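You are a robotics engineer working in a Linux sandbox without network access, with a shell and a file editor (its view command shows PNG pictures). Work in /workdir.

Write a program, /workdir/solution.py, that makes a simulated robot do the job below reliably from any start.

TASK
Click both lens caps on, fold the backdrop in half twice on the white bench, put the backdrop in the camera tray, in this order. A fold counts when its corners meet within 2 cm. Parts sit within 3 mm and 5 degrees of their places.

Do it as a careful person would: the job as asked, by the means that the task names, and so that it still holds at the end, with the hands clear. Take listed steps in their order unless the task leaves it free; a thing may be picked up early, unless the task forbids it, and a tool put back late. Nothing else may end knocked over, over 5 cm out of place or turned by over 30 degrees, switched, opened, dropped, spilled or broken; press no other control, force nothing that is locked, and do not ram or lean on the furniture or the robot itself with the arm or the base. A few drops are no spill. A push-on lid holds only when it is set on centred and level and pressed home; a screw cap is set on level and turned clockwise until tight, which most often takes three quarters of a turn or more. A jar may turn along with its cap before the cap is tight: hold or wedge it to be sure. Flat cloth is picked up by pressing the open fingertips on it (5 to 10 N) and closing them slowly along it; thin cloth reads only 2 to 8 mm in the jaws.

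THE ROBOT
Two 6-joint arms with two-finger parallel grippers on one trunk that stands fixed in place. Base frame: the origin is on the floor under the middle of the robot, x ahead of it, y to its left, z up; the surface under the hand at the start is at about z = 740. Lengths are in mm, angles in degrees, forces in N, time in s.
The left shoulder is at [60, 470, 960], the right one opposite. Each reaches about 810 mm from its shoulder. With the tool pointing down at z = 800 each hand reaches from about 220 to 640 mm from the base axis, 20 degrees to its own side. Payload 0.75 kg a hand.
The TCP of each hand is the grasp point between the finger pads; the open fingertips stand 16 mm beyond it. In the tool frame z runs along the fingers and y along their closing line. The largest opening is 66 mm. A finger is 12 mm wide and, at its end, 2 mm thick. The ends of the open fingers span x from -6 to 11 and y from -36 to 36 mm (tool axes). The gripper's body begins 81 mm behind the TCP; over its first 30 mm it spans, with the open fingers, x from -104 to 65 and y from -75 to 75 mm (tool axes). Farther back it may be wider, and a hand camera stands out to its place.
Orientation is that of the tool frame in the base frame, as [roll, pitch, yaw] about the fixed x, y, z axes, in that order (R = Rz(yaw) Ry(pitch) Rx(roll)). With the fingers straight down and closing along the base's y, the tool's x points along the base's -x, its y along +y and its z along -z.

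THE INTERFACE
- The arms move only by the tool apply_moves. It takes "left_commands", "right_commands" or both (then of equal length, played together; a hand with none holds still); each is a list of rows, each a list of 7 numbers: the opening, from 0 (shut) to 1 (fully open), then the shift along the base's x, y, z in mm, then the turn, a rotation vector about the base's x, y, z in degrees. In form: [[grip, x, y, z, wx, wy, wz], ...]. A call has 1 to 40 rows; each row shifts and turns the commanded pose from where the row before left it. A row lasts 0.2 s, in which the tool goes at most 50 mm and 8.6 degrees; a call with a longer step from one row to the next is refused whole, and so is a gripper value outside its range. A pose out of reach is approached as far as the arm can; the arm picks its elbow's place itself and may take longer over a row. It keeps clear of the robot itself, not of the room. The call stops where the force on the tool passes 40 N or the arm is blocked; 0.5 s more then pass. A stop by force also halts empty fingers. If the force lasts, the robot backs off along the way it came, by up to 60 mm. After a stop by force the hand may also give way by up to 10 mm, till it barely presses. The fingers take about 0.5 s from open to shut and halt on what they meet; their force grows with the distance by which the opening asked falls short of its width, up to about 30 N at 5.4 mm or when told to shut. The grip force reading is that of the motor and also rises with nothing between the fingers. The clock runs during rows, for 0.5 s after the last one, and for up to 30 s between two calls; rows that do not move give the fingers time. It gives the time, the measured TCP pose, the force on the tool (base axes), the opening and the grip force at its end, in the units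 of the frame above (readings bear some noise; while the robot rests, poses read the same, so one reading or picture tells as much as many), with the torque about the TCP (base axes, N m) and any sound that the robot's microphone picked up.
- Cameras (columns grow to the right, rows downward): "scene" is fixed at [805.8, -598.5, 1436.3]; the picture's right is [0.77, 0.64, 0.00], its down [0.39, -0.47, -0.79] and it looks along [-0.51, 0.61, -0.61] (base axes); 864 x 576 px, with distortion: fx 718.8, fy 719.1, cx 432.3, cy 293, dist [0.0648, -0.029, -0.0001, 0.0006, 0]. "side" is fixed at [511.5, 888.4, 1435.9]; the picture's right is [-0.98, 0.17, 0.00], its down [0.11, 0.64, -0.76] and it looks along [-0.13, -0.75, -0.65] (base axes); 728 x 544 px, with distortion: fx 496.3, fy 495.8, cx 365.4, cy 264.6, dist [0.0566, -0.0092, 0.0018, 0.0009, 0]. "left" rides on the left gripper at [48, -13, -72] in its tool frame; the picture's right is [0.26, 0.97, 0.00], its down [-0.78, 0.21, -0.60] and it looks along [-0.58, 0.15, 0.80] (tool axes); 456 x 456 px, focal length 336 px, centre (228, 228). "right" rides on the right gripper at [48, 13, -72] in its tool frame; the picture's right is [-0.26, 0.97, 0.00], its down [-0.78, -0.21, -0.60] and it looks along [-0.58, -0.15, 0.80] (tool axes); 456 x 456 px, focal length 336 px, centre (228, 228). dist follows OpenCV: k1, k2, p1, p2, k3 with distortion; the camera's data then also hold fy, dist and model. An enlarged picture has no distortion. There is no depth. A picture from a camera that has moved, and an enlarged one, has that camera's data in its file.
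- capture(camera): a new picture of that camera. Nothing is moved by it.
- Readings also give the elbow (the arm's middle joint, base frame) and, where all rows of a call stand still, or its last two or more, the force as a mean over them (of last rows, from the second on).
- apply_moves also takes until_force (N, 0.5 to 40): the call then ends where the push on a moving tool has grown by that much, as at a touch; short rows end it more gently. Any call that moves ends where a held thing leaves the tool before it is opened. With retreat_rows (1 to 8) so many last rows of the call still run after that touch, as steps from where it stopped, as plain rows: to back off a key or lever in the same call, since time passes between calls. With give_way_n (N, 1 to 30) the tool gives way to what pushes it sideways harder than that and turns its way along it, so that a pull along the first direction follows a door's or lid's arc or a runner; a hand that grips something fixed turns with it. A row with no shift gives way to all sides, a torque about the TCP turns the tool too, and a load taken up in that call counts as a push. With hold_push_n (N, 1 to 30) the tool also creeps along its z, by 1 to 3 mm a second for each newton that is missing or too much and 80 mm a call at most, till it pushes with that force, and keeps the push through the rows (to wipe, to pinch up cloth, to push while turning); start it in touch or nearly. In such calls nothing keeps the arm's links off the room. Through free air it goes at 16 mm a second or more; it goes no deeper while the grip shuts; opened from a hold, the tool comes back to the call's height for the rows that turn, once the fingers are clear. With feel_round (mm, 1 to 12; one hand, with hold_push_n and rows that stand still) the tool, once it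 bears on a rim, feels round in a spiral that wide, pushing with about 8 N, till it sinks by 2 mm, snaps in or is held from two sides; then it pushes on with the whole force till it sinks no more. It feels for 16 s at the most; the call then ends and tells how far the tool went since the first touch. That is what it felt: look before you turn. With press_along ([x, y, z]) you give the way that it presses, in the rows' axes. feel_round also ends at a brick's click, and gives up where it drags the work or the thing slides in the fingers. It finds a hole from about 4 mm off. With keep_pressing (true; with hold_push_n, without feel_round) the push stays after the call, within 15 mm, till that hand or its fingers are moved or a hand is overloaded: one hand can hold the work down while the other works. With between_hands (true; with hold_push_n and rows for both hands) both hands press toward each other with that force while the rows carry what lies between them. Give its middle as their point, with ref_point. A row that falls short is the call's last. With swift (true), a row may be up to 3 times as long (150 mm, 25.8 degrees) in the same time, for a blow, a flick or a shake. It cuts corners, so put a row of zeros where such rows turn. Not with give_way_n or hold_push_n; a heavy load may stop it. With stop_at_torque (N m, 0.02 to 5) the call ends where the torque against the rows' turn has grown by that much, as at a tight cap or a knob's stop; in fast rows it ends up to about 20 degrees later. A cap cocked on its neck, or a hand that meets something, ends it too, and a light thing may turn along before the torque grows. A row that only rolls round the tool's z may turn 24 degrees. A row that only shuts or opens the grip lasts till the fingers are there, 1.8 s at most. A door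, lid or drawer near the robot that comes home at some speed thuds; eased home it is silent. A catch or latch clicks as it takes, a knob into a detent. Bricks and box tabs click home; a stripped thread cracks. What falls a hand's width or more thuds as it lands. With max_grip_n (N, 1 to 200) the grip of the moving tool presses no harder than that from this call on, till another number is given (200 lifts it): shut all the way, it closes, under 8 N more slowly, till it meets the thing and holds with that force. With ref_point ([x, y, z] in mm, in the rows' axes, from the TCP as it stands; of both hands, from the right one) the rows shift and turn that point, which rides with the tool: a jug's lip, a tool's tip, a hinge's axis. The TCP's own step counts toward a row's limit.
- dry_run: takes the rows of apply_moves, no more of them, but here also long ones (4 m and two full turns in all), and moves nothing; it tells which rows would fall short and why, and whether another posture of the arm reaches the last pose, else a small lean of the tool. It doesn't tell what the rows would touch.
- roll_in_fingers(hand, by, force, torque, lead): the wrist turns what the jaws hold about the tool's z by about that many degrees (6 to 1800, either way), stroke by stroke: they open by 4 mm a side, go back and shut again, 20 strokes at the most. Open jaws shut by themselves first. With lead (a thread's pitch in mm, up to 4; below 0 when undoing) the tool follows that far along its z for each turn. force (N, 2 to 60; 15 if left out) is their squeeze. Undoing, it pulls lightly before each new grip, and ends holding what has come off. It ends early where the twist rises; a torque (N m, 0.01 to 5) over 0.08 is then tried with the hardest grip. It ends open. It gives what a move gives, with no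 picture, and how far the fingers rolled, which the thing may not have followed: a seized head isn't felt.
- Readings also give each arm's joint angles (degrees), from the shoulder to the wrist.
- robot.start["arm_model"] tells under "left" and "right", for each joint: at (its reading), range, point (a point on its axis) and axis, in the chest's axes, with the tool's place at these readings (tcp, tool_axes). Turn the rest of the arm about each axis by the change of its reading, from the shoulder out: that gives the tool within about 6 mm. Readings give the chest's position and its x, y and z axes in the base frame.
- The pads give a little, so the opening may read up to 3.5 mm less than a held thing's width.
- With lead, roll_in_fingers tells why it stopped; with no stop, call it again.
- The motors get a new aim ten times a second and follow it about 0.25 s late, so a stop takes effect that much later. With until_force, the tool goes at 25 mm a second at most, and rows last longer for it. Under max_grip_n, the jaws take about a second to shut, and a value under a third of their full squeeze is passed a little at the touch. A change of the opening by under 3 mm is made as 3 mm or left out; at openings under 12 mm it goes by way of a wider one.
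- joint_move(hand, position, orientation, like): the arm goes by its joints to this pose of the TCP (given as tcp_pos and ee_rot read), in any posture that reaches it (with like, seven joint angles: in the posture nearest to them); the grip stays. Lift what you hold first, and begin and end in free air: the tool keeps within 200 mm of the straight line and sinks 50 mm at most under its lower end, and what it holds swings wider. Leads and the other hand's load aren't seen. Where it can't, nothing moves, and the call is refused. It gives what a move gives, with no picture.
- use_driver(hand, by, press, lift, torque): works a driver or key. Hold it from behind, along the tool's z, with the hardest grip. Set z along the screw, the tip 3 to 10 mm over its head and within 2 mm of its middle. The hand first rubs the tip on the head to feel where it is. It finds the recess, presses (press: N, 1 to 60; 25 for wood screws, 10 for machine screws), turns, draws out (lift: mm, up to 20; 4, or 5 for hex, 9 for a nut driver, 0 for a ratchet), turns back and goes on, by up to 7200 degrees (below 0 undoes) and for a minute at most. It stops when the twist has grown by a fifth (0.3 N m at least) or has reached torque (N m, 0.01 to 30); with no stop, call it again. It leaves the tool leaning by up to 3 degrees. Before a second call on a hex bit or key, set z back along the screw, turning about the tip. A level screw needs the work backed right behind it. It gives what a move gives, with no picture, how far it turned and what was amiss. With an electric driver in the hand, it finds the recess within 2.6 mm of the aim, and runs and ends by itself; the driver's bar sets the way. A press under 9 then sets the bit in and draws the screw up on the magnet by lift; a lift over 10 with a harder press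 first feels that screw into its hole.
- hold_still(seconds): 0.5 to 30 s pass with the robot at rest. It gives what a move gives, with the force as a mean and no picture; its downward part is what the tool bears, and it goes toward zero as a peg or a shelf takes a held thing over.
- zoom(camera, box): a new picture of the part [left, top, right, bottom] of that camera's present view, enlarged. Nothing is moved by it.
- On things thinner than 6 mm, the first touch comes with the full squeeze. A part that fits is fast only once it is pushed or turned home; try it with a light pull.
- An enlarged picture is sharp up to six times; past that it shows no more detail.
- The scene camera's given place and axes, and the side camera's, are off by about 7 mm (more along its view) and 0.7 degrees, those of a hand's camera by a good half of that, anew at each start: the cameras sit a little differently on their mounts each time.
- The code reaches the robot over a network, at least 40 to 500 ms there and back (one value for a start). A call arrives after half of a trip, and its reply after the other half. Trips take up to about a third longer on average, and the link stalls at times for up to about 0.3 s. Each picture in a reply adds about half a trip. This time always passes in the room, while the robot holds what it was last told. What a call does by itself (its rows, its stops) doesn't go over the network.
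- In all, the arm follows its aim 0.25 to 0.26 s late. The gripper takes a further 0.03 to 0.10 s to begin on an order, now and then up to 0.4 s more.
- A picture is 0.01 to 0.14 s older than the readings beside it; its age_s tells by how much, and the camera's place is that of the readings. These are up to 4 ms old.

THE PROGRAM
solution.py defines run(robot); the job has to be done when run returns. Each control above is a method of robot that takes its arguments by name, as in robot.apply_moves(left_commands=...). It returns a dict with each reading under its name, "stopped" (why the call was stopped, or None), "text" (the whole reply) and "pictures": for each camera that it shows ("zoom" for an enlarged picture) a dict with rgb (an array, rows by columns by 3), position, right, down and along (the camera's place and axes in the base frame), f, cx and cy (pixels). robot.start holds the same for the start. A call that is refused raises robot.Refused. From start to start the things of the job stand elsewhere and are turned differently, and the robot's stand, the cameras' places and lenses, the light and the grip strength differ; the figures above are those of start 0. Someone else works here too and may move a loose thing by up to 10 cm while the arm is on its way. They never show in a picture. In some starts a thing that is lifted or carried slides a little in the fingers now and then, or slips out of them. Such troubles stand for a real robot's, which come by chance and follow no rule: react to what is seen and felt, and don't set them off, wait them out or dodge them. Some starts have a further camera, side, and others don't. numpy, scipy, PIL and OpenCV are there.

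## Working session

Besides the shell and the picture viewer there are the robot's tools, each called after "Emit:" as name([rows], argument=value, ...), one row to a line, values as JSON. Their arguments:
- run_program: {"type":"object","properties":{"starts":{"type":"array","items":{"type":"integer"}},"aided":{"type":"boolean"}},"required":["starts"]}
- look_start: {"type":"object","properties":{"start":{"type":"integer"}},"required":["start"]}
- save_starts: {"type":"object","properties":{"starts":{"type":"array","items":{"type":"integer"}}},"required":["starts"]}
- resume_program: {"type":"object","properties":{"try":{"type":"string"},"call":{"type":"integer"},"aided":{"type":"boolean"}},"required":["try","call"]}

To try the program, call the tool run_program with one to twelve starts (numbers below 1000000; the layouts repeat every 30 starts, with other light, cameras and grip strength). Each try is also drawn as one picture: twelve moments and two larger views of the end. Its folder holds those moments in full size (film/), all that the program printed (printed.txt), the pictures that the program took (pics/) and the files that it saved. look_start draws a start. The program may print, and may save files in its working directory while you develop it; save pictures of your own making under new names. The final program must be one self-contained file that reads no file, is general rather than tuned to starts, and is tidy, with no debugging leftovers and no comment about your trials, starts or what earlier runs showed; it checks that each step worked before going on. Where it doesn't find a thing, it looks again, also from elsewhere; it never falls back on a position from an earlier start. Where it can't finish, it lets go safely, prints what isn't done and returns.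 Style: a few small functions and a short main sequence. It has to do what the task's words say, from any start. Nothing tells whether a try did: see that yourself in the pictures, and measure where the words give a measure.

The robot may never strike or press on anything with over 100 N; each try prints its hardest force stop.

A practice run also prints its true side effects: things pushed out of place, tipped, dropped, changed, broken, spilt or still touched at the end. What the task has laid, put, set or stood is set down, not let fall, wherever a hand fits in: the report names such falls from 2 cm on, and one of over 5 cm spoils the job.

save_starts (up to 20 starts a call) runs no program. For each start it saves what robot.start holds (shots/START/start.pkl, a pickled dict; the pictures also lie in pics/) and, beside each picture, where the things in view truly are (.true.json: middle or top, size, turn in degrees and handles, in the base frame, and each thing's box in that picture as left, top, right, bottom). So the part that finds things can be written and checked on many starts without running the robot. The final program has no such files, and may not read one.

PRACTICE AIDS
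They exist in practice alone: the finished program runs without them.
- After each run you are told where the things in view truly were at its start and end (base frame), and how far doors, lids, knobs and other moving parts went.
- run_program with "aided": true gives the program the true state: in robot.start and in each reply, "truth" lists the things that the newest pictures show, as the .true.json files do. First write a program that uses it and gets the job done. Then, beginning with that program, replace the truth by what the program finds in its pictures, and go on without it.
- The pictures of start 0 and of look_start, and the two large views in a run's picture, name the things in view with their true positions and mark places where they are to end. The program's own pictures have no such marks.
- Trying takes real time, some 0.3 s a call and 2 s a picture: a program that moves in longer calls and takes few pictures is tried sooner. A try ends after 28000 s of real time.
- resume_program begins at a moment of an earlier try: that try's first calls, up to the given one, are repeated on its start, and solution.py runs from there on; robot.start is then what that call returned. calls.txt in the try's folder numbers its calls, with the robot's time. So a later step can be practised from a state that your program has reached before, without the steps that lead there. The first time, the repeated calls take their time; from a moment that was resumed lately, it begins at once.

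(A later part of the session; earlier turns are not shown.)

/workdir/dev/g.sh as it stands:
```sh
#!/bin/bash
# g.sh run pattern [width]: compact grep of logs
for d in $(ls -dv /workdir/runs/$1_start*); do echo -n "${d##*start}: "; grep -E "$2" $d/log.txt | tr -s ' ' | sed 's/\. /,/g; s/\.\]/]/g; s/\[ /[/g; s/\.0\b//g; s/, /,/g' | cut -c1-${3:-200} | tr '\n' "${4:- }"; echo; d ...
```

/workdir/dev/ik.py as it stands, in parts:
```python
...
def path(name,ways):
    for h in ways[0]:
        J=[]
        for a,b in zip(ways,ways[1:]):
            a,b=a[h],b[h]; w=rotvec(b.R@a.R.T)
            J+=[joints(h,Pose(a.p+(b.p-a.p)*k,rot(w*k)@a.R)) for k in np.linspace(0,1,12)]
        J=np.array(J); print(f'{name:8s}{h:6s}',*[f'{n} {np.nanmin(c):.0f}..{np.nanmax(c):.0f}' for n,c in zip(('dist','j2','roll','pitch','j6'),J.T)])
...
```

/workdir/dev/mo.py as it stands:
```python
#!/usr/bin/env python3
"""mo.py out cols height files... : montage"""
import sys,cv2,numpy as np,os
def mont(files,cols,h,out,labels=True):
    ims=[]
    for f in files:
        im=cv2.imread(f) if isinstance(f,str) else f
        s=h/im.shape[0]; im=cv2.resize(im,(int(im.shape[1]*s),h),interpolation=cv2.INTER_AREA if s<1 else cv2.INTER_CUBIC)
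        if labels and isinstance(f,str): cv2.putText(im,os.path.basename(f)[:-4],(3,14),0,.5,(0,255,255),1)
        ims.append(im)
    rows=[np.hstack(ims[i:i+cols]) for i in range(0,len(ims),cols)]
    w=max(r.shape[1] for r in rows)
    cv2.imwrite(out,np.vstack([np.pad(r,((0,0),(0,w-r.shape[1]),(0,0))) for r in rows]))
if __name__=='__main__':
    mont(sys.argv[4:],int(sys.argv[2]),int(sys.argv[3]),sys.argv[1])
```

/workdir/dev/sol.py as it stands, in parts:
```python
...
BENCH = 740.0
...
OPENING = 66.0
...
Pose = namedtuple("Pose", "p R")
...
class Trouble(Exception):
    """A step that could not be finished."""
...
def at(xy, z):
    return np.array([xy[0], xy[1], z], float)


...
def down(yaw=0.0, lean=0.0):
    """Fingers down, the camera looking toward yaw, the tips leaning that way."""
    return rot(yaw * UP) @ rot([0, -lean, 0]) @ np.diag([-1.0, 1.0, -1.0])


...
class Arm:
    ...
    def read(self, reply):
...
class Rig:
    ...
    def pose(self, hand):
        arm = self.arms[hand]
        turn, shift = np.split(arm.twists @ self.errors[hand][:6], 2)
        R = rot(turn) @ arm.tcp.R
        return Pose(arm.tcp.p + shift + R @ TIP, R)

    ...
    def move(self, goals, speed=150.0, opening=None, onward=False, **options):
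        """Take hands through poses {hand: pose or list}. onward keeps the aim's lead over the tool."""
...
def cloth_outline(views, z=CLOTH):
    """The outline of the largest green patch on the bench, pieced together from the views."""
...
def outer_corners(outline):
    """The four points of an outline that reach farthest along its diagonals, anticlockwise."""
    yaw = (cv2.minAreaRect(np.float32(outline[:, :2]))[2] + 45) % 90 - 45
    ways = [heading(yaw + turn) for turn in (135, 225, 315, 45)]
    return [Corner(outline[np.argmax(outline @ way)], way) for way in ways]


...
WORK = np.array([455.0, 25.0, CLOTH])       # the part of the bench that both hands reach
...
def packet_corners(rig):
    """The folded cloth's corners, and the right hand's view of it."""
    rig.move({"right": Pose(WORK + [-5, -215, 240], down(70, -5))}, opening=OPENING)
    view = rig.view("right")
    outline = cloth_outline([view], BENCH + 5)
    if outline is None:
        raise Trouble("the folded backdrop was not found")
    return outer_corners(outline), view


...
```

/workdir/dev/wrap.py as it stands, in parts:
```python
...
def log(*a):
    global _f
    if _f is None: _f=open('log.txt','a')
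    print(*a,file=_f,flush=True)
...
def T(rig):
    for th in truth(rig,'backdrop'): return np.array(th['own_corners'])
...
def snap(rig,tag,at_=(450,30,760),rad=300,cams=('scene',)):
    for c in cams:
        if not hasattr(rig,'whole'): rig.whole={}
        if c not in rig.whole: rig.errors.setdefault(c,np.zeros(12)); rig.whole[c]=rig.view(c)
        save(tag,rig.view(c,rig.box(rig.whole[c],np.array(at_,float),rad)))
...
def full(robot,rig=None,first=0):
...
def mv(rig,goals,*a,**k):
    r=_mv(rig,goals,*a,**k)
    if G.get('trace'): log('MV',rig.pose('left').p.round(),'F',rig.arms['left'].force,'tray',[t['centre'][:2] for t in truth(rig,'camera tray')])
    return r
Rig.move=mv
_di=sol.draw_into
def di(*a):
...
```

```bash
cd /workdir; dev/g.sh 047 '^(REP (matched|folded|scooped|end)|W )' 52 | sed 's/REP //g'; for r in 041 042 046 047; do dev/g.sh $r '^PAIR' 40 | tr '\n' ' '; echo; done; dev/g.sh 047 '^FOUR' 80 | sed 's/FOUR//g'
```

```text
50: matched 19 [[-7,-14],[-1,4],[1,-4],[2,-2]] at [5 folded 19 [[-7,-14],[-1,4],[1,-4],[2,-2]] at [55 scooped 18 [[-8,-13],[-1,3],[1,-3],[2,-2]] at [5 W 3 aside -1 end 7 [[-3,-4],[-1,1],[1,-1],[1,1]] at [530,310, 
51: matched 15 [[-3,-9],[3,4],[-3,-4],[4,3]] at [551 folded 15 [[-4,-9],[3,4],[-3,-4],[4,3]] at [551, scooped 14 [[-4,-9],[3,4],[-3,-4],[4,3]] at [551 W 8.4 aside -1 end 9 [[0,0],[2,2],[-2,-2],[4,6]] at [538,299,74 
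52: matched 15 [[-6,-10],[0,3],[0,-3],[4,0]] at [551 folded 14 [[-6,-9],[0,3],[0,-3],[4,-1]] at [551, scooped 15 [[-6,-10],[0,3],[0,-3],[4,-2]] at [54 W 5.8 aside -1 end 8 [[-6,-2],[0,2],[0,-2],[0,2]] at [525,296,7 
53: matched 9 [[0,-7],[-1,2],[1,-2],[4,-2]] at [545, folded 10 [[0,-8],[-1,2],[1,-2],[4,-2]] at [545, scooped 10 [[-1,-8],[-1,2],[1,-2],[4,-2]] at [54 W 8.6 aside -1 end 5 [[-2,3],[0,1],[0,-1],[0,4]] at [535,296,74 
54: matched 15 [[-7,-8],[2,4],[-2,-4],[-2,-3]] at [5 folded 15 [[-7,-8],[2,4],[-2,-4],[-2,-3]] at [54 scooped 16 [[-8,-9],[2,3],[-2,-3],[-2,-3]] at [5 W 8.2 aside -1 end 7 [[-4,1],[2,0],[-2,0],[-2,2]] at [528,298,7 
55: matched 14 [[1,-7],[-1,3],[1,-3],[8,6]] at [567, folded 15 [[1,-7],[-1,3],[1,-3],[8,7]] at [567,- scooped 14 [[1,-7],[0,3],[0,-3],[8,5]] at [566,- W 8.4 aside -1 end 15 [[0,13],[0,2],[0,-2],[2,13]] at [542,288, 
56: matched 16 [[-7,-8],[2,4],[-2,-4],[0,6]] at [569 folded 15 [[-7,-7],[2,4],[-2,-4],[0,6]] at [569, scooped 15 [[-7,-7],[2,4],[-2,-4],[0,6]] at [569 W 8.6 aside 0 end 12 [[-6,6],[0,2],[0,-2],[0,10]] at [547,300, 
57: matched 11 [[2,-5],[-2,2],[2,-2],[8,0]] at [555, folded 11 [[2,-5],[-2,2],[2,-2],[8,0]] at [555,- scooped 11 [[2,-6],[-2,2],[2,-2],[8,0]] at [554, W 3.1 aside -2 end 10 [[4,-2],[-2,0],[2,0],[8,0]] at [531,305,7 
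58: matched 22 [[0,-10],[2,6],[-2,-6],[10,11]] at [5 folded 22 [[0,-10],[2,6],[-2,-6],[10,11]] at [56 scooped 21 [[0,-9],[3,5],[-3,-5],[12,9]] at [562 W 3.5 aside -1 end 20 [[6,-6],[2,4],[-2,-4],[12,10]] at [522,29 
59: matched 13 [[0,-7],[0,3],[0,-3],[8,3]] at [565,- folded 13 [[0,-7],[0,3],[0,-3],[8,4]] at [565,-1 scooped 13 [[-1,-7],[0,4],[0,-4],[7,3]] at [564, W 7.2 aside -2 end 9 [[2,1],[-1,1],[1,-1],[7,5]] at [538,308,74 
60: matched 12 [[-6,-6],[0,4],[0,-4],[0,3]] at [560, folded 11 [[-5,-5],[0,4],[0,-4],[1,4]] at [560,- scooped 10 [[-5,-5],[1,4],[-1,-4],[1,3]] at [559 W 8.1 aside 1 end 12 [[-4,10],[0,2],[0,-2],[-2,10]] at [548,29 
61: matched 13 [[-2,-8],[1,4],[-1,-4],[6,2]] at [564 folded 12 [[-2,-7],[1,4],[-1,-4],[6,2]] at [564, scooped 14 [[-3,-8],[1,4],[-1,-4],[6,1]] at [564 W 8.1 aside 0 end 8 [[-3,0],[1,2],[-1,-2],[3,5]] at [537,303,7 
0: PAIR [-1,8] [-1,5]  1: PAIR [1,6] [0,5]  3: PAIR [-2,9] [0,5]  5: PAIR [-2,6] [1,5]  6: PAIR [-2,6] [0,5]  8: PAIR [-3,8] [3,8]  9: PAIR [-2,6] [-1,5]  11: PAIR [-1,6] [0,4]  12: PAIR [-1,6] [-19,25]  14: PAIR [-3,6] [0,5]  15: PAIR [-2,7] [4,10]  16: PAIR [-1,7] [2,7]  
9: PAIR [-1,6] [0,4]  12: PAIR [-1,9] [0,5]  19: PAIR [-3,6] [1,4]  21: PAIR [-4,7] [0,5]  22: PAIR [-1,6] [0,4]  23: PAIR [0,5] [-2,4]  24:  25: PAIR [-2,7] [0,5]  26: PAIR [-1,8] [2,6]  27: PAIR [-3,6] [-2,4]  28: PAIR [-3,7] [1,5]  29: PAIR [0,5] [-2,2]  
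9: PAIR [-2,6] [2,6]  23: PAIR [0,6] [-2,4]  24: PAIR [2,6] [0,4]  31: PAIR [-1,3] [2,6]  33: PAIR [-3,9] [0,4]  35: PAIR [-2,7] [3,6]  38: PAIR [-2,8] [0,5]  39: PAIR [1,6] [1,6]  42: PAIR [-3,7] [-1,4]  45: PAIR [-2,6] [-3,3]  46: PAIR [-1,6] [2,9]  49: PAIR [-2,7] [0,5]  
50: PAIR [-1,6] [-1,6]  51: PAIR [-2,7] [0,5]  52: PAIR [-1,5] [-1,4]  53: PAIR [1,6] [-1,5]  54: PAIR [0,5] [4,6]  55: PAIR [-2,5] [1,5]  56: PAIR [-2,7] [3,8]  57: PAIR [-4,7] [-2,3]  58: PAIR [-2,7] [1,4]  59: PAIR [-4,7] [-1,5]  60: PAIR [-2,5] [2,7]  61: PAIR [0,6] [2,6]  
50:  [283,237,288,243] [[7,-5],[5,-4],[4,-6],[5,-5]]  [395,277,402,334] [[6,-3],[4,-4],[3,-6],[6,-5]]  [392,333,400,329] [[6,-3],[2,-5],[4,-5],[6,-5]] 
51:  [282,235,288,243] [[5,-7],[1,-6],[-2,-9],[3,-9]]  [393,276,400,332] [[4,-5],[0,-5],[-3,-7],[4,-8]]  [389,325,398,329] [[4,-6],[0,-6],[-3,-7],[4,-8]] 
52:  [283,237,289,245] [[8,-1],[9,0],[8,0],[8,1]]  [389,287,403,331] [[7,0],[8,-1],[8,0],[8,2]]  [387,329,400,330] [[7,1],[6,0],[8,1],[8,1]] 
53:  [281,236,287,242] [[12,3],[11,5],[9,5],[9,3]]  [387,281,399,327] [[11,3],[10,5],[10,5],[9,4]]  [387,328,395,326] [[12,3],[10,4],[10,5],[7,2]] 
54:  [284,237,290,243] [[2,4],[3,3],[2,4],[1,6]]  [394,266,403,332] [[0,4],[3,3],[1,5],[0,5]]  [387,328,399,330] [[1,3],[1,2],[2,4],[1,6]] 
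55:  [282,236,287,241] [[-1,-3],[-4,-1],[-5,-4],[-4,-4]]  [393,275,400,331] [[-2,-2],[-4,-2],[-6,-2],[-3,-4]]  [388,328,398,328] [[-1,-2],[-6,-2],[-6,-3],[-4,-4]] 
56:  [281,238,288,243] [[0,-2],[-4,0],[-3,-3],[-1,-3]]  [394,265,402,335] [[-1,-1],[-6,0],[-5,-3],[0,-3]]  [384,329,397,330] [[0,-1],[-7,1],[-5,-3],[-1,-3]] 
57:  [283,234,288,244] [[-1,3],[4,5],[0,8],[-2,8]]  [390,268,402,331] [[-3,2],[3,4],[2,9],[-3,8]]  [389,326,399,330] [[-3,2],[3,2],[1,8],[-5,9]] 
58:  [282,237,289,243] [[-1,1],[1,3],[0,3],[-3,4]]  [387,273,403,334] [[-3,1],[-1,2],[-1,4],[-3,6]]  [391,330,400,331] [[-3,1],[-1,2],[-1,5],[-3,5]] 
59:  [282,235,288,244] [[-1,0],[1,3],[-2,4],[-3,4]]  [390,275,401,330] [[-3,-1],[1,1],[-1,5],[-4,5]]  [386,326,398,328] [[-3,0],[0,1],[-2,6],[-4,4]] 
60:  [281,237,287,242] [[6,-2],[1,0],[1,-4],[4,-5]]  [392,268,400,332] [[6,-1],[0,1],[-1,-4],[4,-5]]  [381,327,394,325] [[6,-1],[-1,0],[-1,-3],[4,-5]] 
61:  [282,238,287,242] [[3,1],[1,3],[1,1],[1,0]]  [394,264,401,333] [[3,2],[-1,3],[0,2],[1,1]]  [382,329,397,327] [[3,2],[-2,3],[0,1],[1,1]] 
```

```bash
cd /workdir && grep -h -E '^(PL|TOP|PICK|CAPS|SLIDE|PRESS|EVENT)' runs/047_start51/log.txt | cut -c1-230 | head -40; grep -h EVENT runs/04[1267]_*/log.txt | sed -E 's/call [0-9]+ t [0-9.]+//; s/[0-9.-]+/N/g' | cut -c1-120 | sort | uniq -c | sort -rn | head
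```

```text
PICK True 39.5
CAPS [[489.0, -148.0, 747.0, 0], [356.0, -334.0, 875.0, 2]] t 45.2
PL 39 47.2 [ 454.8 -299.   876. ] tilt [-0.3 -0.1] lag [-4.  -2.1  1.6] F [-9.2 -3.4 -0.2] w 39.5 [[459.0, -291.0, 882.0, 1]]
PL 40 48.5 [ 459.3 -297.1  863.3] tilt [ 0.4 -0.7] lag [ 0.2 -0.   6.5] F [2.7 1.4 4.3] w 39.5 [[463.0, -290.0, 870.0, 1]]
TOP [array([ 462.8, -297.6,  873.9])]
PL 43 50.3 [ 456.1 -297.3  846.6] tilt [ 0.5 -0. ] lag [ 0.9 -0.7  6.8] F [2.9 2.  3.8] w 39.5 [[460.0, -290.0, 853.0, 1]]
PL 44 51.4 [ 455.6 -297.5  837.8] tilt [0.4 0.4] lag [ 1.  -1.3  6.2] F [2.2 0.7 4.2] w 39.5 [[460.0, -290.0, 844.0, 1]]
PL 45 52.5 [ 455.7 -297.5  831.4] tilt [-0.1  0.2] lag [ 1.  -1.8  6.2] F [2.4 0.5 3.2] w 39.5 [[460.0, -290.0, 838.0, 0]]
PL 46 53.5 [ 456.5 -297.2  821.4] tilt [-0.1 -0.1] lag [ 1.9 -2.1  7.2] F [4.  0.  3.8] w 39.5 [[461.0, -290.0, 828.0, 1]]
SLIDE True
EVENT call 47 t 55.8 stopped in row 8 (right hand): it sank and bears again, or is held from two sides; the commanded pose is now the measured one heard: snap stopped in row 8 (right hand): it sank and bears again, or is held from
PL 47 55.8 [ 456.8 -297.4  814.3] tilt [-0.1 -0.4] lag [0. 0. 0.] F [-2.5 -1.2  2.2] w 39.5 [[461.0, -290.0, 821.0, 0]] the right tool went since the first touch: [0.1, -0.5, -0.9] heard: snap stopped in row 8 (right hand): it san
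PRESS True
PICK True 39.6
CAPS [[489.0, -153.0, 860.0, 3], [461.0, -290.0, 821.0, 0]] t 76.3
PL 64 78.6 [ 524.6 -298.   860.2] tilt [-0.8  2.3] lag [  0.9   0.8 -14.4] F [15.2  5.4 -2.2] w 39.6 [[525.0, -289.0, 867.0, 3]]
PL 65 80.0 [ 527.4 -297.8  850.7] tilt [-0.3  0.7] lag [ 0.6  0.1 -6.1] F [10.8  4.4  0.3] w 39.6 [[528.0, -289.0, 857.0, 1]]
TOP [array([ 526.6, -298.5,  860.7])]
PL 68 81.3 [ 527.1 -297.7  845. ] tilt [-0.   0.2] lag [-0.  -0.3 -8.1] F [12.4  3.2 -0.3] w 39.6 [[528.0, -289.0, 851.0, 1]]
PL 69 82.4 [ 528.2 -297.2  842.3] tilt [ 0.2 -0.3] lag [ 0.2 -0.1 -4.6] F [8.9 4.3 0.8] w 39.6 [[529.0, -289.0, 849.0, 0]]
PL 70 83.5 [ 529.4 -296.8  838.1] tilt [ 0.5 -1. ] lag [1.5 0.1 1.6] F [6.2 2.1 2.1] w 39.6 [[530.0, -289.0, 845.0, 1]]
PL 71 84.7 [ 528.1 -297.1  825.1] tilt [ 0.1 -0.3] lag [1.7 0.4 5.7] F [0.8 0.2 3.4] w 39.6 [[529.0, -289.0, 832.0, 0]]
SLIDE False
PL 72 86.0 [ 524.7 -299.6  856.9] tilt [-0.7  1.8] lag [ -2.4  -0.4 -18.2] F [ 0.7  0.6 -4.5] w 39.6 [[526.0, -291.0, 863.0, 2]]
PL 73 87.5 [ 528.9 -298.1  853.7] tilt [-0.3  0.4] lag [ 2.  -0.1 -3.1] F [9.5 3.6 1.3] w 39.6 [[529.0, -290.0, 860.0, 1]]
TOP [array([ 527.9, -298.6,  865.1])]
PL 76 89.1 [ 527.4 -298.7  845.1] tilt [-0.1  0. ] lag [ 1.4 -1.1 -3.5] F [9.7 3.  0.7] w 39.6 [[528.0, -290.0, 852.0, 1]]
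PL 77 90.2 [ 528.2 -296.   842.2] tilt [ 0.7 -0.4] lag [1.6 0.2 1.5] F [6.1 2.6 3.8] w 39.6 [[529.0, -288.0, 849.0, 1]]
PL 78 91.2 [ 528.7 -297.8  835.5] tilt [ 0.2 -0.6] lag [1.9 0.2 6.4] F [2.6 1.2 2.6] w 39.6 [[529.0, -290.0, 842.0, 0]]
PL 79 92.5 [ 528.9 -297.6  820. ] tilt [ 0.  -0.1] lag [2.8 0.2 6.8] F [2.  0.  4.5] w 39.6 [[529.0, -290.0, 827.0, 0]]
SLIDE True
EVENT call 80 t 97.3 stopped in row 8 (right hand): it sank and bears again, or is held from two sides; the commanded pose is now the measured one heard: snap stopped in row 8 (right hand): it sank and bears again, or is held from
PL 80 97.3 [ 533.4 -297.9  800.3] tilt [ 0.2 -1.2] lag [0. 0. 0.] F [-0.6  0.4  3.9] w 37.8 [[529.0, -290.0, 821.0, 0]] the right tool went since the first touch: [4.3, -0.4, -14.9] heard: snap stopped in row 8 (right hand): it sa
PRESS True
CAPS [[529.0, -290.0, 821.0, 0], [461.0, -290.0, 821.0, 0]]
    100 EVENT  stopped in row N (right hand): it sank and bears again, or is held from two sides; the commanded pose is now the 
      1 EVENT  stopped in row N (left hand): the force on the tool passed its limit at N N (the readings are from after the stop
      1 EVENT  None heard: pop
```

```bash
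cd /workdir && for s in 62 63 66 69 71 73; do echo "== $s"; sed -n 22,48p runs/048_start$s/calls.txt | cut -c1-60 | awk '{printf "%s ", $2} END{print ""}'; done; head -5 runs/048_start63/calls.txt
```

```text
== 62
26.4 26.9 28.6 28.9 29.3 31.5 31.8 33.4 33.7 36.3 36.7 37.3 39.1 40.7 42.1 44.1 46.4 48.4 50.1 50.4 50.8 52.4 53.6 54.8 56.0 58.4 60.2 
== 63
25.6 25.9 27.5 27.7 28.1 30.3 30.5 32.1 32.4 34.9 35.2 35.6 37.3 39.1 40.5 42.4 44.6 47.2 48.8 49.1 49.5 51.0 52.2 53.2 54.5 55.9 56.1 
== 66
25.3 25.7 27.2 27.4 27.8 29.9 30.1 31.7 32.1 34.4 34.9 35.2 36.9 38.5 39.8 42.3 44.5 46.9 48.4 48.6 49.0 50.7 51.7 52.9 54.2 55.8 57.1 
== 69
21.6 21.8 23.0 23.2 23.3 25.2 25.3 26.6 26.8 29.1 29.2 29.4 31.2 32.5 33.3 34.5 34.6 36.3 36.4 39.5 39.7 39.8 41.3 42.7 44.0 45.6 47.6 
== 71
26.9 27.3 28.9 29.3 29.7 31.9 32.1 34.1 34.4 36.8 37.2 37.7 40.1 41.6 42.6 44.2 44.5 46.3 46.6 49.1 49.3 49.8 51.6 53.3 54.7 57.3 59.6 
== 73
23.8 24.1 25.5 25.7 26.0 28.0 28.2 29.6 29.8 32.3 32.5 32.7 34.4 36.1 37.4 39.1 41.2 43.1 44.6 44.8 45.1 46.5 47.6 48.5 49.8 52.0 53.7 
1 0.3 s zoom
2 0.8 s zoom
3 3.1 s apply_moves
4 4.1 s apply_moves
5 4.3 s zoom
```

```bash
cd /workdir && python3 - <<'EOF'
import re,glob,ast,numpy as np
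for d in sorted(glob.glob('runs/04[67]_*')):
    out=[];cur=[]
    for l in open(d+'/log.txt'):
        if l.startswith('PL '):
            m=re.match(r'PL \d+ [\d.]+ \[(.*?)\].*? w ([\d.]+) (\[\[.*?\]\])',l)
            if m:
                p=np.array(m[1].split(),float); c=ast.literal_eval(m[3])[0]
                cur.append(np.r_[np.array(c[:3])-p,c[3] or 0,float(m[2])])
        if l.startswith('PRESS'):
            a=np.array(cur); cur=[]
            out.append(f"z{a[0,2]:.0f}/{a[-2,2]:.0f}/{a[-1,2]:.0f} dxy{np.abs(a[:-1,:2]-a[0,:2]).max():.0f} t{a[:,3].max():.0f} w{a[0,4]}")
    print(d[5:],' | '.join(out))
EOF
```

```text
046_start23 z-1/-1/-0 dxy1 t2 w39.4 | z4/2/3 dxy1 t1 w39.8
046_start24 z4/4/5 dxy1 t1 w39.7 | z5/5/6 dxy1 t1 w39.9
046_start31 z5/5/5 dxy1 t4 w39.3 | z4/4/16 dxy1 t2 w39.7
046_start33 z6/5/6 dxy1 t2 w39.3 | z6/6/9 dxy1 t2 w39.9
046_start35 z5/5/5 dxy1 t2 w39.6 | z4/4/5 dxy1 t2 w39.2
046_start38 z4/5/5 dxy1 t1 w39.8 | z6/6/7 dxy1 t1 w39.8
046_start39 z5/5/6 dxy1 t1 w39.3 | z6/7/7 dxy0 t1 w39.5
046_start42 z4/4/4 dxy1 t1 w39.8 | z5/6/7 dxy1 t2 w39.8
046_start45 z4/4/5 dxy1 t1 w39.7 | z4/4/4 dxy1 t2 w39.4
046_start46 z5/6/6 dxy0 t2 w39.5 | z5/6/6 dxy1 t1 w39.5
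046_start49 z7/6/7 dxy1 t2 w39.9 | z4/5/22 dxy1 t1 w39.5
046_start9 z5/5/6 dxy0 t1 w39.4 | z6/6/7 dxy1 t1 w39.3
047_start50 z6/5/6 dxy1 t1 w39.4 | z6/5/6 dxy1 t1 w39.4
047_start51 z6/7/7 dxy1 t1 w39.5 | z7/7/21 dxy1 t3 w39.6
047_start52 z6/5/6 dxy1 t2 w39.8 | z5/6/6 dxy1 t1 w39.8
047_start53 z3/4/4 dxy1 t1 w39.8 | z0/1/1 dxy1 t3 w39.8
047_start54 z5/5/6 dxy1 t1 w39.8 | z6/5/18 dxy1 t1 w39.8
047_start55 z4/4/4 dxy1 t2 w40.0 | z5/4/18 dxy0 t1 w39.7
047_start56 z5/4/5 dxy1 t1 w39.6 | z4/5/5 dxy1 t3 w39.4
047_start57 z5/4/6 dxy1 t1 w39.8 | z7/7/8 dxy0 t1 w39.5
047_start58 z4/3/4 dxy1 t2 w39.4 | z5/5/5 dxy1 t1 w39.4
047_start59 z6/6/7 dxy1 t2 w39.4 | z6/6/6 dxy0 t1 w39.3
047_start60 z5/5/5 dxy1 t1 w39.4 | z7/7/8 dxy0 t3 w39.6
047_start61 z4/5/5 dxy1 t2 w39.5 | z6/5/17 dxy1 t2 w39.6
```

```bash
cd /workdir && cat dev/over.sh; python3 - <<'EOF'
import re,glob,ast,numpy as np
for d in sorted(glob.glob('runs/04[267]_*')):
    out=[]
    for l in open(d+'/log.txt'):
        m=re.match(r'REP (\w+) (\d+) (\[\[.*?\]\])',l)
        if m and m[1] in('prestroke','stroked','folded','end'):
            c=np.array(ast.literal_eval(m[3]))
            if norm:=np.abs(c[0]).max()<100: out.append(f"{m[1][0]}{tuple((c[3]-c[0]).tolist())}".replace(' ',''))
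    print(d[5:].replace('start',''),*out)
EOF
```

```text
for d in $(ls -dv /workdir/runs/$1_start*); do echo -n "${d##*start}: "; grep -E '^(OVER|REP (prestroke|stroked|folded|end))' $d/log.txt | tr -s ' ' | sed -E 's/REP (p|s|f|e)[a-z]* ([0-9]+) \[\[([-0-9, ]*)\], \[[-0-9, ]*\], \[[-0-9, ]*\], \[([-0-9, ]*)\]\] at.*/\U\1\2(\3|\4)/; s/OVER //; s/ hand.*//; s/\. ?/ /g; s/, /,/g; s/,\[[-0-9,]*\]\]/]/; s/\[ /[/g; s/ \]/]/g; s/ \[\[/(/; s/\],\[/|/; s/\]\]/)/' | tail -n +${2:-3} | tr '\n' ' '; echo; done
042_12 s(1,10) f(5,12) e(0,3)
042_19 s(3,5) f(9,9) e(4,4)
042_21 s(5,7) f(8,8) e(2,2)
042_22 s(2,6) f(7,7) e(4,2)
042_23 s(3,3) f(5,5) e(2,1)
042_24
042_25 s(2,5) f(7,7) e(4,2)
042_26 s(4,7) f(5,8) e(2,2)
042_27 s(3,4) f(7,9) e(3,4)
042_28 s(5,9) f(9,11) e(3,4)
042_29 s(4,7) f(7,8) e(0,-2)
042_9 s(5,11) f(10,17) e(6,6)
046_23 p(8,12) s(3,9) p(6,10) s(3,10) f(4,9) e(0,6)
046_24 p(9,12) s(3,10) p(5,11) s(3,8) f(3,8) e(2,6)
046_31 p(8,7) s(4,5) p(5,6) s(3,6) f(3,5) e(0,0)
046_33 p(11,12) s(3,6) p(7,9) s(4,8) f(5,8) e(1,1)
046_35 p(18,11) s(4,7) p(9,9) s(4,6) f(3,8) e(4,4)
046_38 p(11,9) s(2,4) p(4,5) s(3,5) f(3,5) e(0,-2)
046_39 p(8,12) s(3,7) p(7,10) s(5,9) f(4,9) e(0,2)
046_42 p(10,9) s(5,7) p(8,7) s(5,7) f(5,8) e(2,2)
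046_45 p(11,9) s(6,7) p(8,8) s(6,10) f(6,9)
046_46 p(13,11) s(3,7) p(9,8) s(6,9) f(6,9) e(3,3)
046_49 p(11,14) s(3,10) p(6,11) s(4,9) f(5,9) e(3,3)
046_9 p(11,12) s(5,12) p(9,14) s(4,11) f(3,10) e(0,5)
047_50 p(8,10) s(7,11) f(9,12) e(4,5)
047_51 p(13,18) s(2,10) f(8,12) e(4,6)
047_52 p(9,6) s(7,8) f(10,8) e(6,4)
047_53 p(8,6) s(2,3) f(4,6) e(2,1)
047_54 p(13,8) s(3,4) f(5,5) e(2,1)
047_55 p(11,16) s(3,9) f(7,14) e(2,0)
047_56 p(8,14) s(5,15) f(7,13) e(6,4)
047_57 p(14,9) s(4,3) f(6,5) e(4,2)
047_58 p(10,17) s(8,17) f(10,21) e(6,16)
047_59 p(14,10) s(5,9) f(8,11) e(5,4)
047_60 p(8,11) s(5,9) f(6,9) e(2,0)
047_61 p(8,8) s(5,7) f(8,9) e(6,5)
```

```bash
cd /workdir && ls runs/047_start58/p*; python3 dev/mo.py m.png 4 300 runs/047_start58/p04_over.png runs/047_start58/p05_over.png runs/047_start58/p08_over.png runs/047_start58/p09_folded.png runs/047_start53/p03_over.png runs/047_start53/p04_over.png runs/047_start53/p07_over.png runs/047_start53/p08_folded.png
```

```text
runs/047_start58/p01_capped.png
runs/047_start58/p02_low.png
runs/047_start58/p03_low.png
runs/047_start58/p04_over.png
runs/047_start58/p05_over.png
runs/047_start58/p06_over.png
runs/047_start58/p07_over.png
runs/047_start58/p08_over.png
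runs/047_start58/p09_folded.png
runs/047_start58/p10_packet.png
runs/047_start58/p11_tray.png
runs/047_start58/p12_packet.png
runs/047_start58/p13_end.png
runs/047_start58/p14_tray.png
runs/047_start58/page.pkl
runs/047_start58/printed.txt

runs/047_start58/pics:
000_left.json
000_left.png
000_right.json
000_right.png
000_scene.json
000_scene.png
000_side.json
000_side.png
001_zoom.json
001_zoom.png
002_zoom.json
002_zoom.png
005_zoom.json
005_zoom.png
007_zoom.json
007_zoom.png
010_zoom.json
010_zoom.png
011_zoom.json
011_zoom.png
015_zoom.json
015_zoom.png
016_zoom.json
016_zoom.png
019_zoom.json
019_zoom.png
021_zoom.json
021_zoom.png
024_zoom.json
024_zoom.png
026_zoom.json
026_zoom.png
027_zoom.json
027_zoom.png
030_zoom.json
030_zoom.png
031_zoom.json
031_zoom.png
033_zoom.json
033_zoom.png
036_zoom.json
036_zoom.png
038_zoom.json
038_zoom.png
039_zoom.json
039_zoom.png
050_zoom.json
050_zoom.png
051_zoom.json
051_zoom.png
061_zoom.json
061_zoom.png
062_zoom.json
062_zoom.png
064_zoom.json
064_zoom.png
067_zoom.json
067_zoom.png
069_zoom.json
069_zoom.png
071_zoom.json
071_zoom.png
081_zoom.json
081_zoom.png
082_zoom.json
082_zoom.png
092_zoom.json
092_zoom.png
093_zoom.json
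093_zoom.png
094_zoom.json
094_zoom.png
095_zoom.json
095_zoom.png
098_zoom.json
098_zoom.png
099_zoom.json
099_zoom.png
100_zoom.json
100_zoom.png
111_zoom.json
111_zoom.png
112_zoom.json
112_zoom.png
113_zoom.json
113_zoom.png
124_zoom.json
124_zoom.png
125_zoom.json
125_zoom.png
126_zoom.json
126_zoom.png
129_zoom.json
129_zoom.png
130_zoom.json
130_zoom.png
150_zoom.json
150_zoom.png
151_zoom.json
151_zoom.png
161_zoom.json
161_zoom.png
162_zoom.json
162_zoom.png
171_zoom.json
171_zoom.png
172_zoom.json
172_zoom.png
182_zoom.json
182_zoom.png
183_zoom.json
183_zoom.png
184_zoom.json
184_zoom.png
185_zoom.json
185_zoom.png
188_zoom.json
188_zoom.png
189_zoom.json
189_zoom.png
190_zoom.json
190_zoom.png
191_zoom.json
191_zoom.png
195_zoom.json
195_zoom.png
196_zoom.json
196_zoom.png
199_zoom.json
199_zoom.png
203_zoom.json
203_zoom.png
205_zoom.json
205_zoom.png
207_zoom.json
207_zoom.png
230_zoom.json
230_zoom.png
232_zoom.json
232_zoom.png
```

View /workdir/m.png

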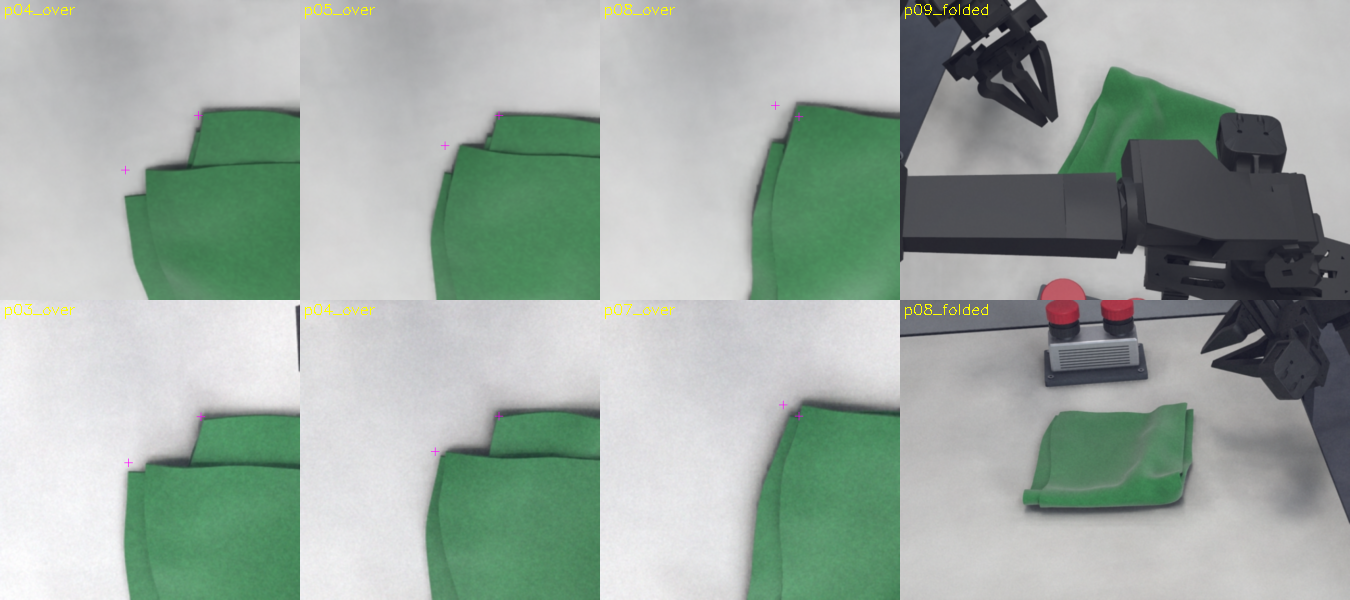

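```bash
cd /workdir && for f in $(grep -l 'PICK False' runs/04[1267]_*/log.txt); do echo -n "${f:5:12} "; grep -A1 'PICK False' $f | grep CAPS | cut -c1-90 | tr '\n' ' '; echo; done; grep -h ISPACKET runs/04[67]_*/log.txt | tr -d '[].' | awk '{for(i=3;i<=6;i++){if(NR==1||$i<lo[i])lo[i]=$i; if($i>hi[i])hi[i]=$i}} END{for(i=3;i<=6;i++)print lo[i],hi[i]}'; grep -h -E 'ISPACKET|REP (folded|end)' runs/047_start{58,50,53,55}/log.txt | cut -c1-70
```

```text
041_start11/ CAPS [[296.0, -57.0, 747.0, 0], [461.0, -290.0, 821.0, 0]] t 75.2 
041_start15/ CAPS [[468.0, -151.0, 747.0, 0], [364.0, -208.0, 747.0, 0]] t 38.2 
041_start6/l CAPS [[392.0, -244.0, 747.0, 0], [341.0, -209.0, 747.0, 0]] t 36.8 
042_start26/ CAPS [[300.0, -179.0, 747.0, 0], [318.0, -276.0, 747.0, 0]] t 35.5 
046_start24/ CAPS [[410.0, -165.0, 747.0, 0], [461.0, -290.0, 821.0, 0]] t 55.8 
046_start39/ CAPS [[387.0, -223.0, 747.0, 0], [461.0, -290.0, 821.0, 0]] t 71.2 
046_start49/ CAPS [[465.0, -185.0, 747.0, 0], [329.0, -239.0, 747.0, 0]] t 43.3 
047_start56/ CAPS [[302.0, -179.0, 747.0, 0], [318.0, -276.0, 747.0, 0]] t 47.9 
047_start57/ CAPS [[375.0, -175.0, 747.0, 0], [315.0, -204.0, 747.0, 0]] t 37.2 
047_start61/ CAPS [[291.0, -140.0, 747.0, 0], [329.0, -219.0, 747.0, 0]] t 49.6 
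185 211
154 175
176 217
165 179
REP folded 22 [[0, -10], [2, 6], [-2, -6], [10, 11]] at [566, -186, 74
ISPACKET True [193. 166. 202. 172.]
REP end 20 [[6, -6], [2, 4], [-2, -4], [12, 10]] at [522, 291, 745]
ISPACKET True [185. 175. 182. 175.]
REP folded 19 [[-7, -14], [-1, 4], [1, -4], [2, -2]] at [554, -175, 74
ISPACKET True [199. 158. 206. 178.]
REP end 7 [[-3, -4], [-1, 1], [1, -1], [1, 1]] at [530, 310, 747]
ISPACKET True [187. 162. 198. 173.]
REP folded 10 [[0, -8], [-1, 2], [1, -2], [4, -2]] at [545, -172, 743]
ISPACKET True [202. 159. 204. 172.]
REP end 5 [[-2, 3], [0, 1], [0, -1], [0, 4]] at [535, 296, 747]
ISPACKET True [196. 164. 195. 168.]
REP folded 15 [[1, -7], [-1, 3], [1, -3], [8, 7]] at [567, -173, 743]
ISPACKET True [198. 165. 200. 174.]
REP end 15 [[0, 13], [0, 2], [0, -2], [2, 13]] at [542, 288, 748]
ISPACKET True [197. 170. 176. 172.]
```

```bash
cd /workdir && for d in runs/04[267]_*; do grep -h -E 'ISPACKET|REP (folded|end)' $d/log.txt | sed -E 's/REP (f|e)[a-z]* ([0-9]+) .*/\1\2/; s/ISPACKET //; s/\.//g' | tr '\n' ' '; echo ${d:5}; done
```

```text
f13 True [200 163 201 175] e9 True [195 162 195 170] 042_start12
f18 True [201 163 199 179] e11 True [190 163 197 173] 042_start19
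f12 True [203 160 203 177] e6 True [197 164 199 170] 042_start21
f20 True [200 156 208 175] e9 True [193 164 198 170] 042_start22
f14 True [197 161 197 175] e9 True [198 162 197 168] 042_start23
042_start24
f20 True [201 163 196 177] e10 True [199 166 180 172] 042_start25
f16 True [204 156 204 174] e6 True [196 168 175 166] 042_start26
f17 True [199 161 207 177] e8 True [196 164 199 176] 042_start27
f14 True [200 159 203 177] e9 True [191 169 182 170] 042_start28
f14 True [204 159 202 177] e5 True [197 167 197 173] 042_start29
f36 True [205 176 192 175] e36 True [194 167 202 172] 042_start9
f10 True [205 163 200 173] e9 True [201 164 195 166] 046_start23
f17 True [204 154 210 173] e14 True [198 163 191 168] 046_start24
f15 True [201 158 206 175] e6 True [195 169 177 167] 046_start31
f12 True [203 161 204 173] e5 True [198 163 198 167] 046_start33
f21 True [194 157 208 174] e17 True [192 168 177 173] 046_start35
f13 True [201 162 197 176] e6 True [196 163 196 167] 046_start38
f14 True [200 159 205 176] e6 True [196 166 186 166] 046_start39
f12 True [200 159 204 174] e6 True [197 163 193 172] 046_start42
f38 False [201 156 217 178] 046_start45
f36 True [203 154 213 172] e26 True [197 160 198 174] 046_start46
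f16 True [205 154 207 173] e10 True [195 163 194 166] 046_start49
f11 True [199 165 200 179] e10 True [191 164 196 169] 046_start9
f19 True [199 158 206 178] e7 True [187 162 198 173] 047_start50
f15 True [200 155 196 174] e9 True [192 165 192 170] 047_start51
f14 True [200 158 206 177] e8 True [197 168 185 174] 047_start52
f10 True [202 159 204 172] e5 True [196 164 195 168] 047_start53
f15 True [203 158 203 172] e7 True [196 166 189 168] 047_start54
f15 True [198 165 200 174] e15 True [197 170 176 172] 047_start55
f15 True [211 161 201 179] e12 True [195 165 197 172] 047_start56
f11 True [202 162 203 174] e10 True [194 167 194 171] 047_start57
f22 True [193 166 202 172] e20 True [185 175 182 175] 047_start58
f13 True [204 164 199 173] e9 True [194 166 195 171] 047_start59
f11 True [201 161 197 179] e12 True [198 164 198 175] 047_start60
f12 True [206 161 201 173] e8 True [198 163 196 165] 047_start61
```

```bash
cd /workdir && python3 - <<'EOF'
s=open('dev/sol.py').read()
def rep(a,b):
    global s
    assert s.count(a)==1,(s.count(a),a)
    s=s.replace(a,b)
rep('''    rig.move({"right": Pose(WORK + [-5, -215, 240], down(70, -5))}, opening=OPENING)
    view = rig.view("right")
    outline = cloth_outline([view], BENCH + 5)
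    if outline is None:
        raise Trouble("the folded backdrop was not found")
    return outer_corners(outline), view
''','''    for ahead, aside, yaw in ((-5, -215, 70), (-120, -150, 20), (-60, -100, 70)):
        rig.move({"right": Pose(WORK + [ahead, aside, 240], down(yaw, -5))}, opening=OPENING)
        view = rig.view("right")
        outline = cloth_outline([view], BENCH + 5)
        if outline is not None:
            return outer_corners(outline), view
    raise Trouble("the folded backdrop was not found")
''')
open('dev/sol.py','w').write(s)
w=open('dev/wrap.py').read()
a=w.index("    if G.get('trace'): log('MV'"); b=w.index('\n',a)
w=w[:a]+'''    if G.get('trace'):
        c=T(rig); p=rig.pose('left').p
        log('MV',p.round(),'w',rig.arms['left'].width,'' if c is None else (c-p).round().astype(int).tolist(),'' if c is None else 'U%d'%round((c[0]+c[3]-c[1]-c[2])[1]/2))
        if G.get('film'): snap(rig,'draw',at(p,760)-[0,70,0],170)'''+w[b:]
open('dev/wrap.py','w').write(w)
EOF
cat > solution.py <<'EOF'
import sys; sys.path.insert(0,'/workdir/dev')
from wrap import *
def run(robot):
    G['film']=True; full(robot)
EOF
```

```text
(no output)
```

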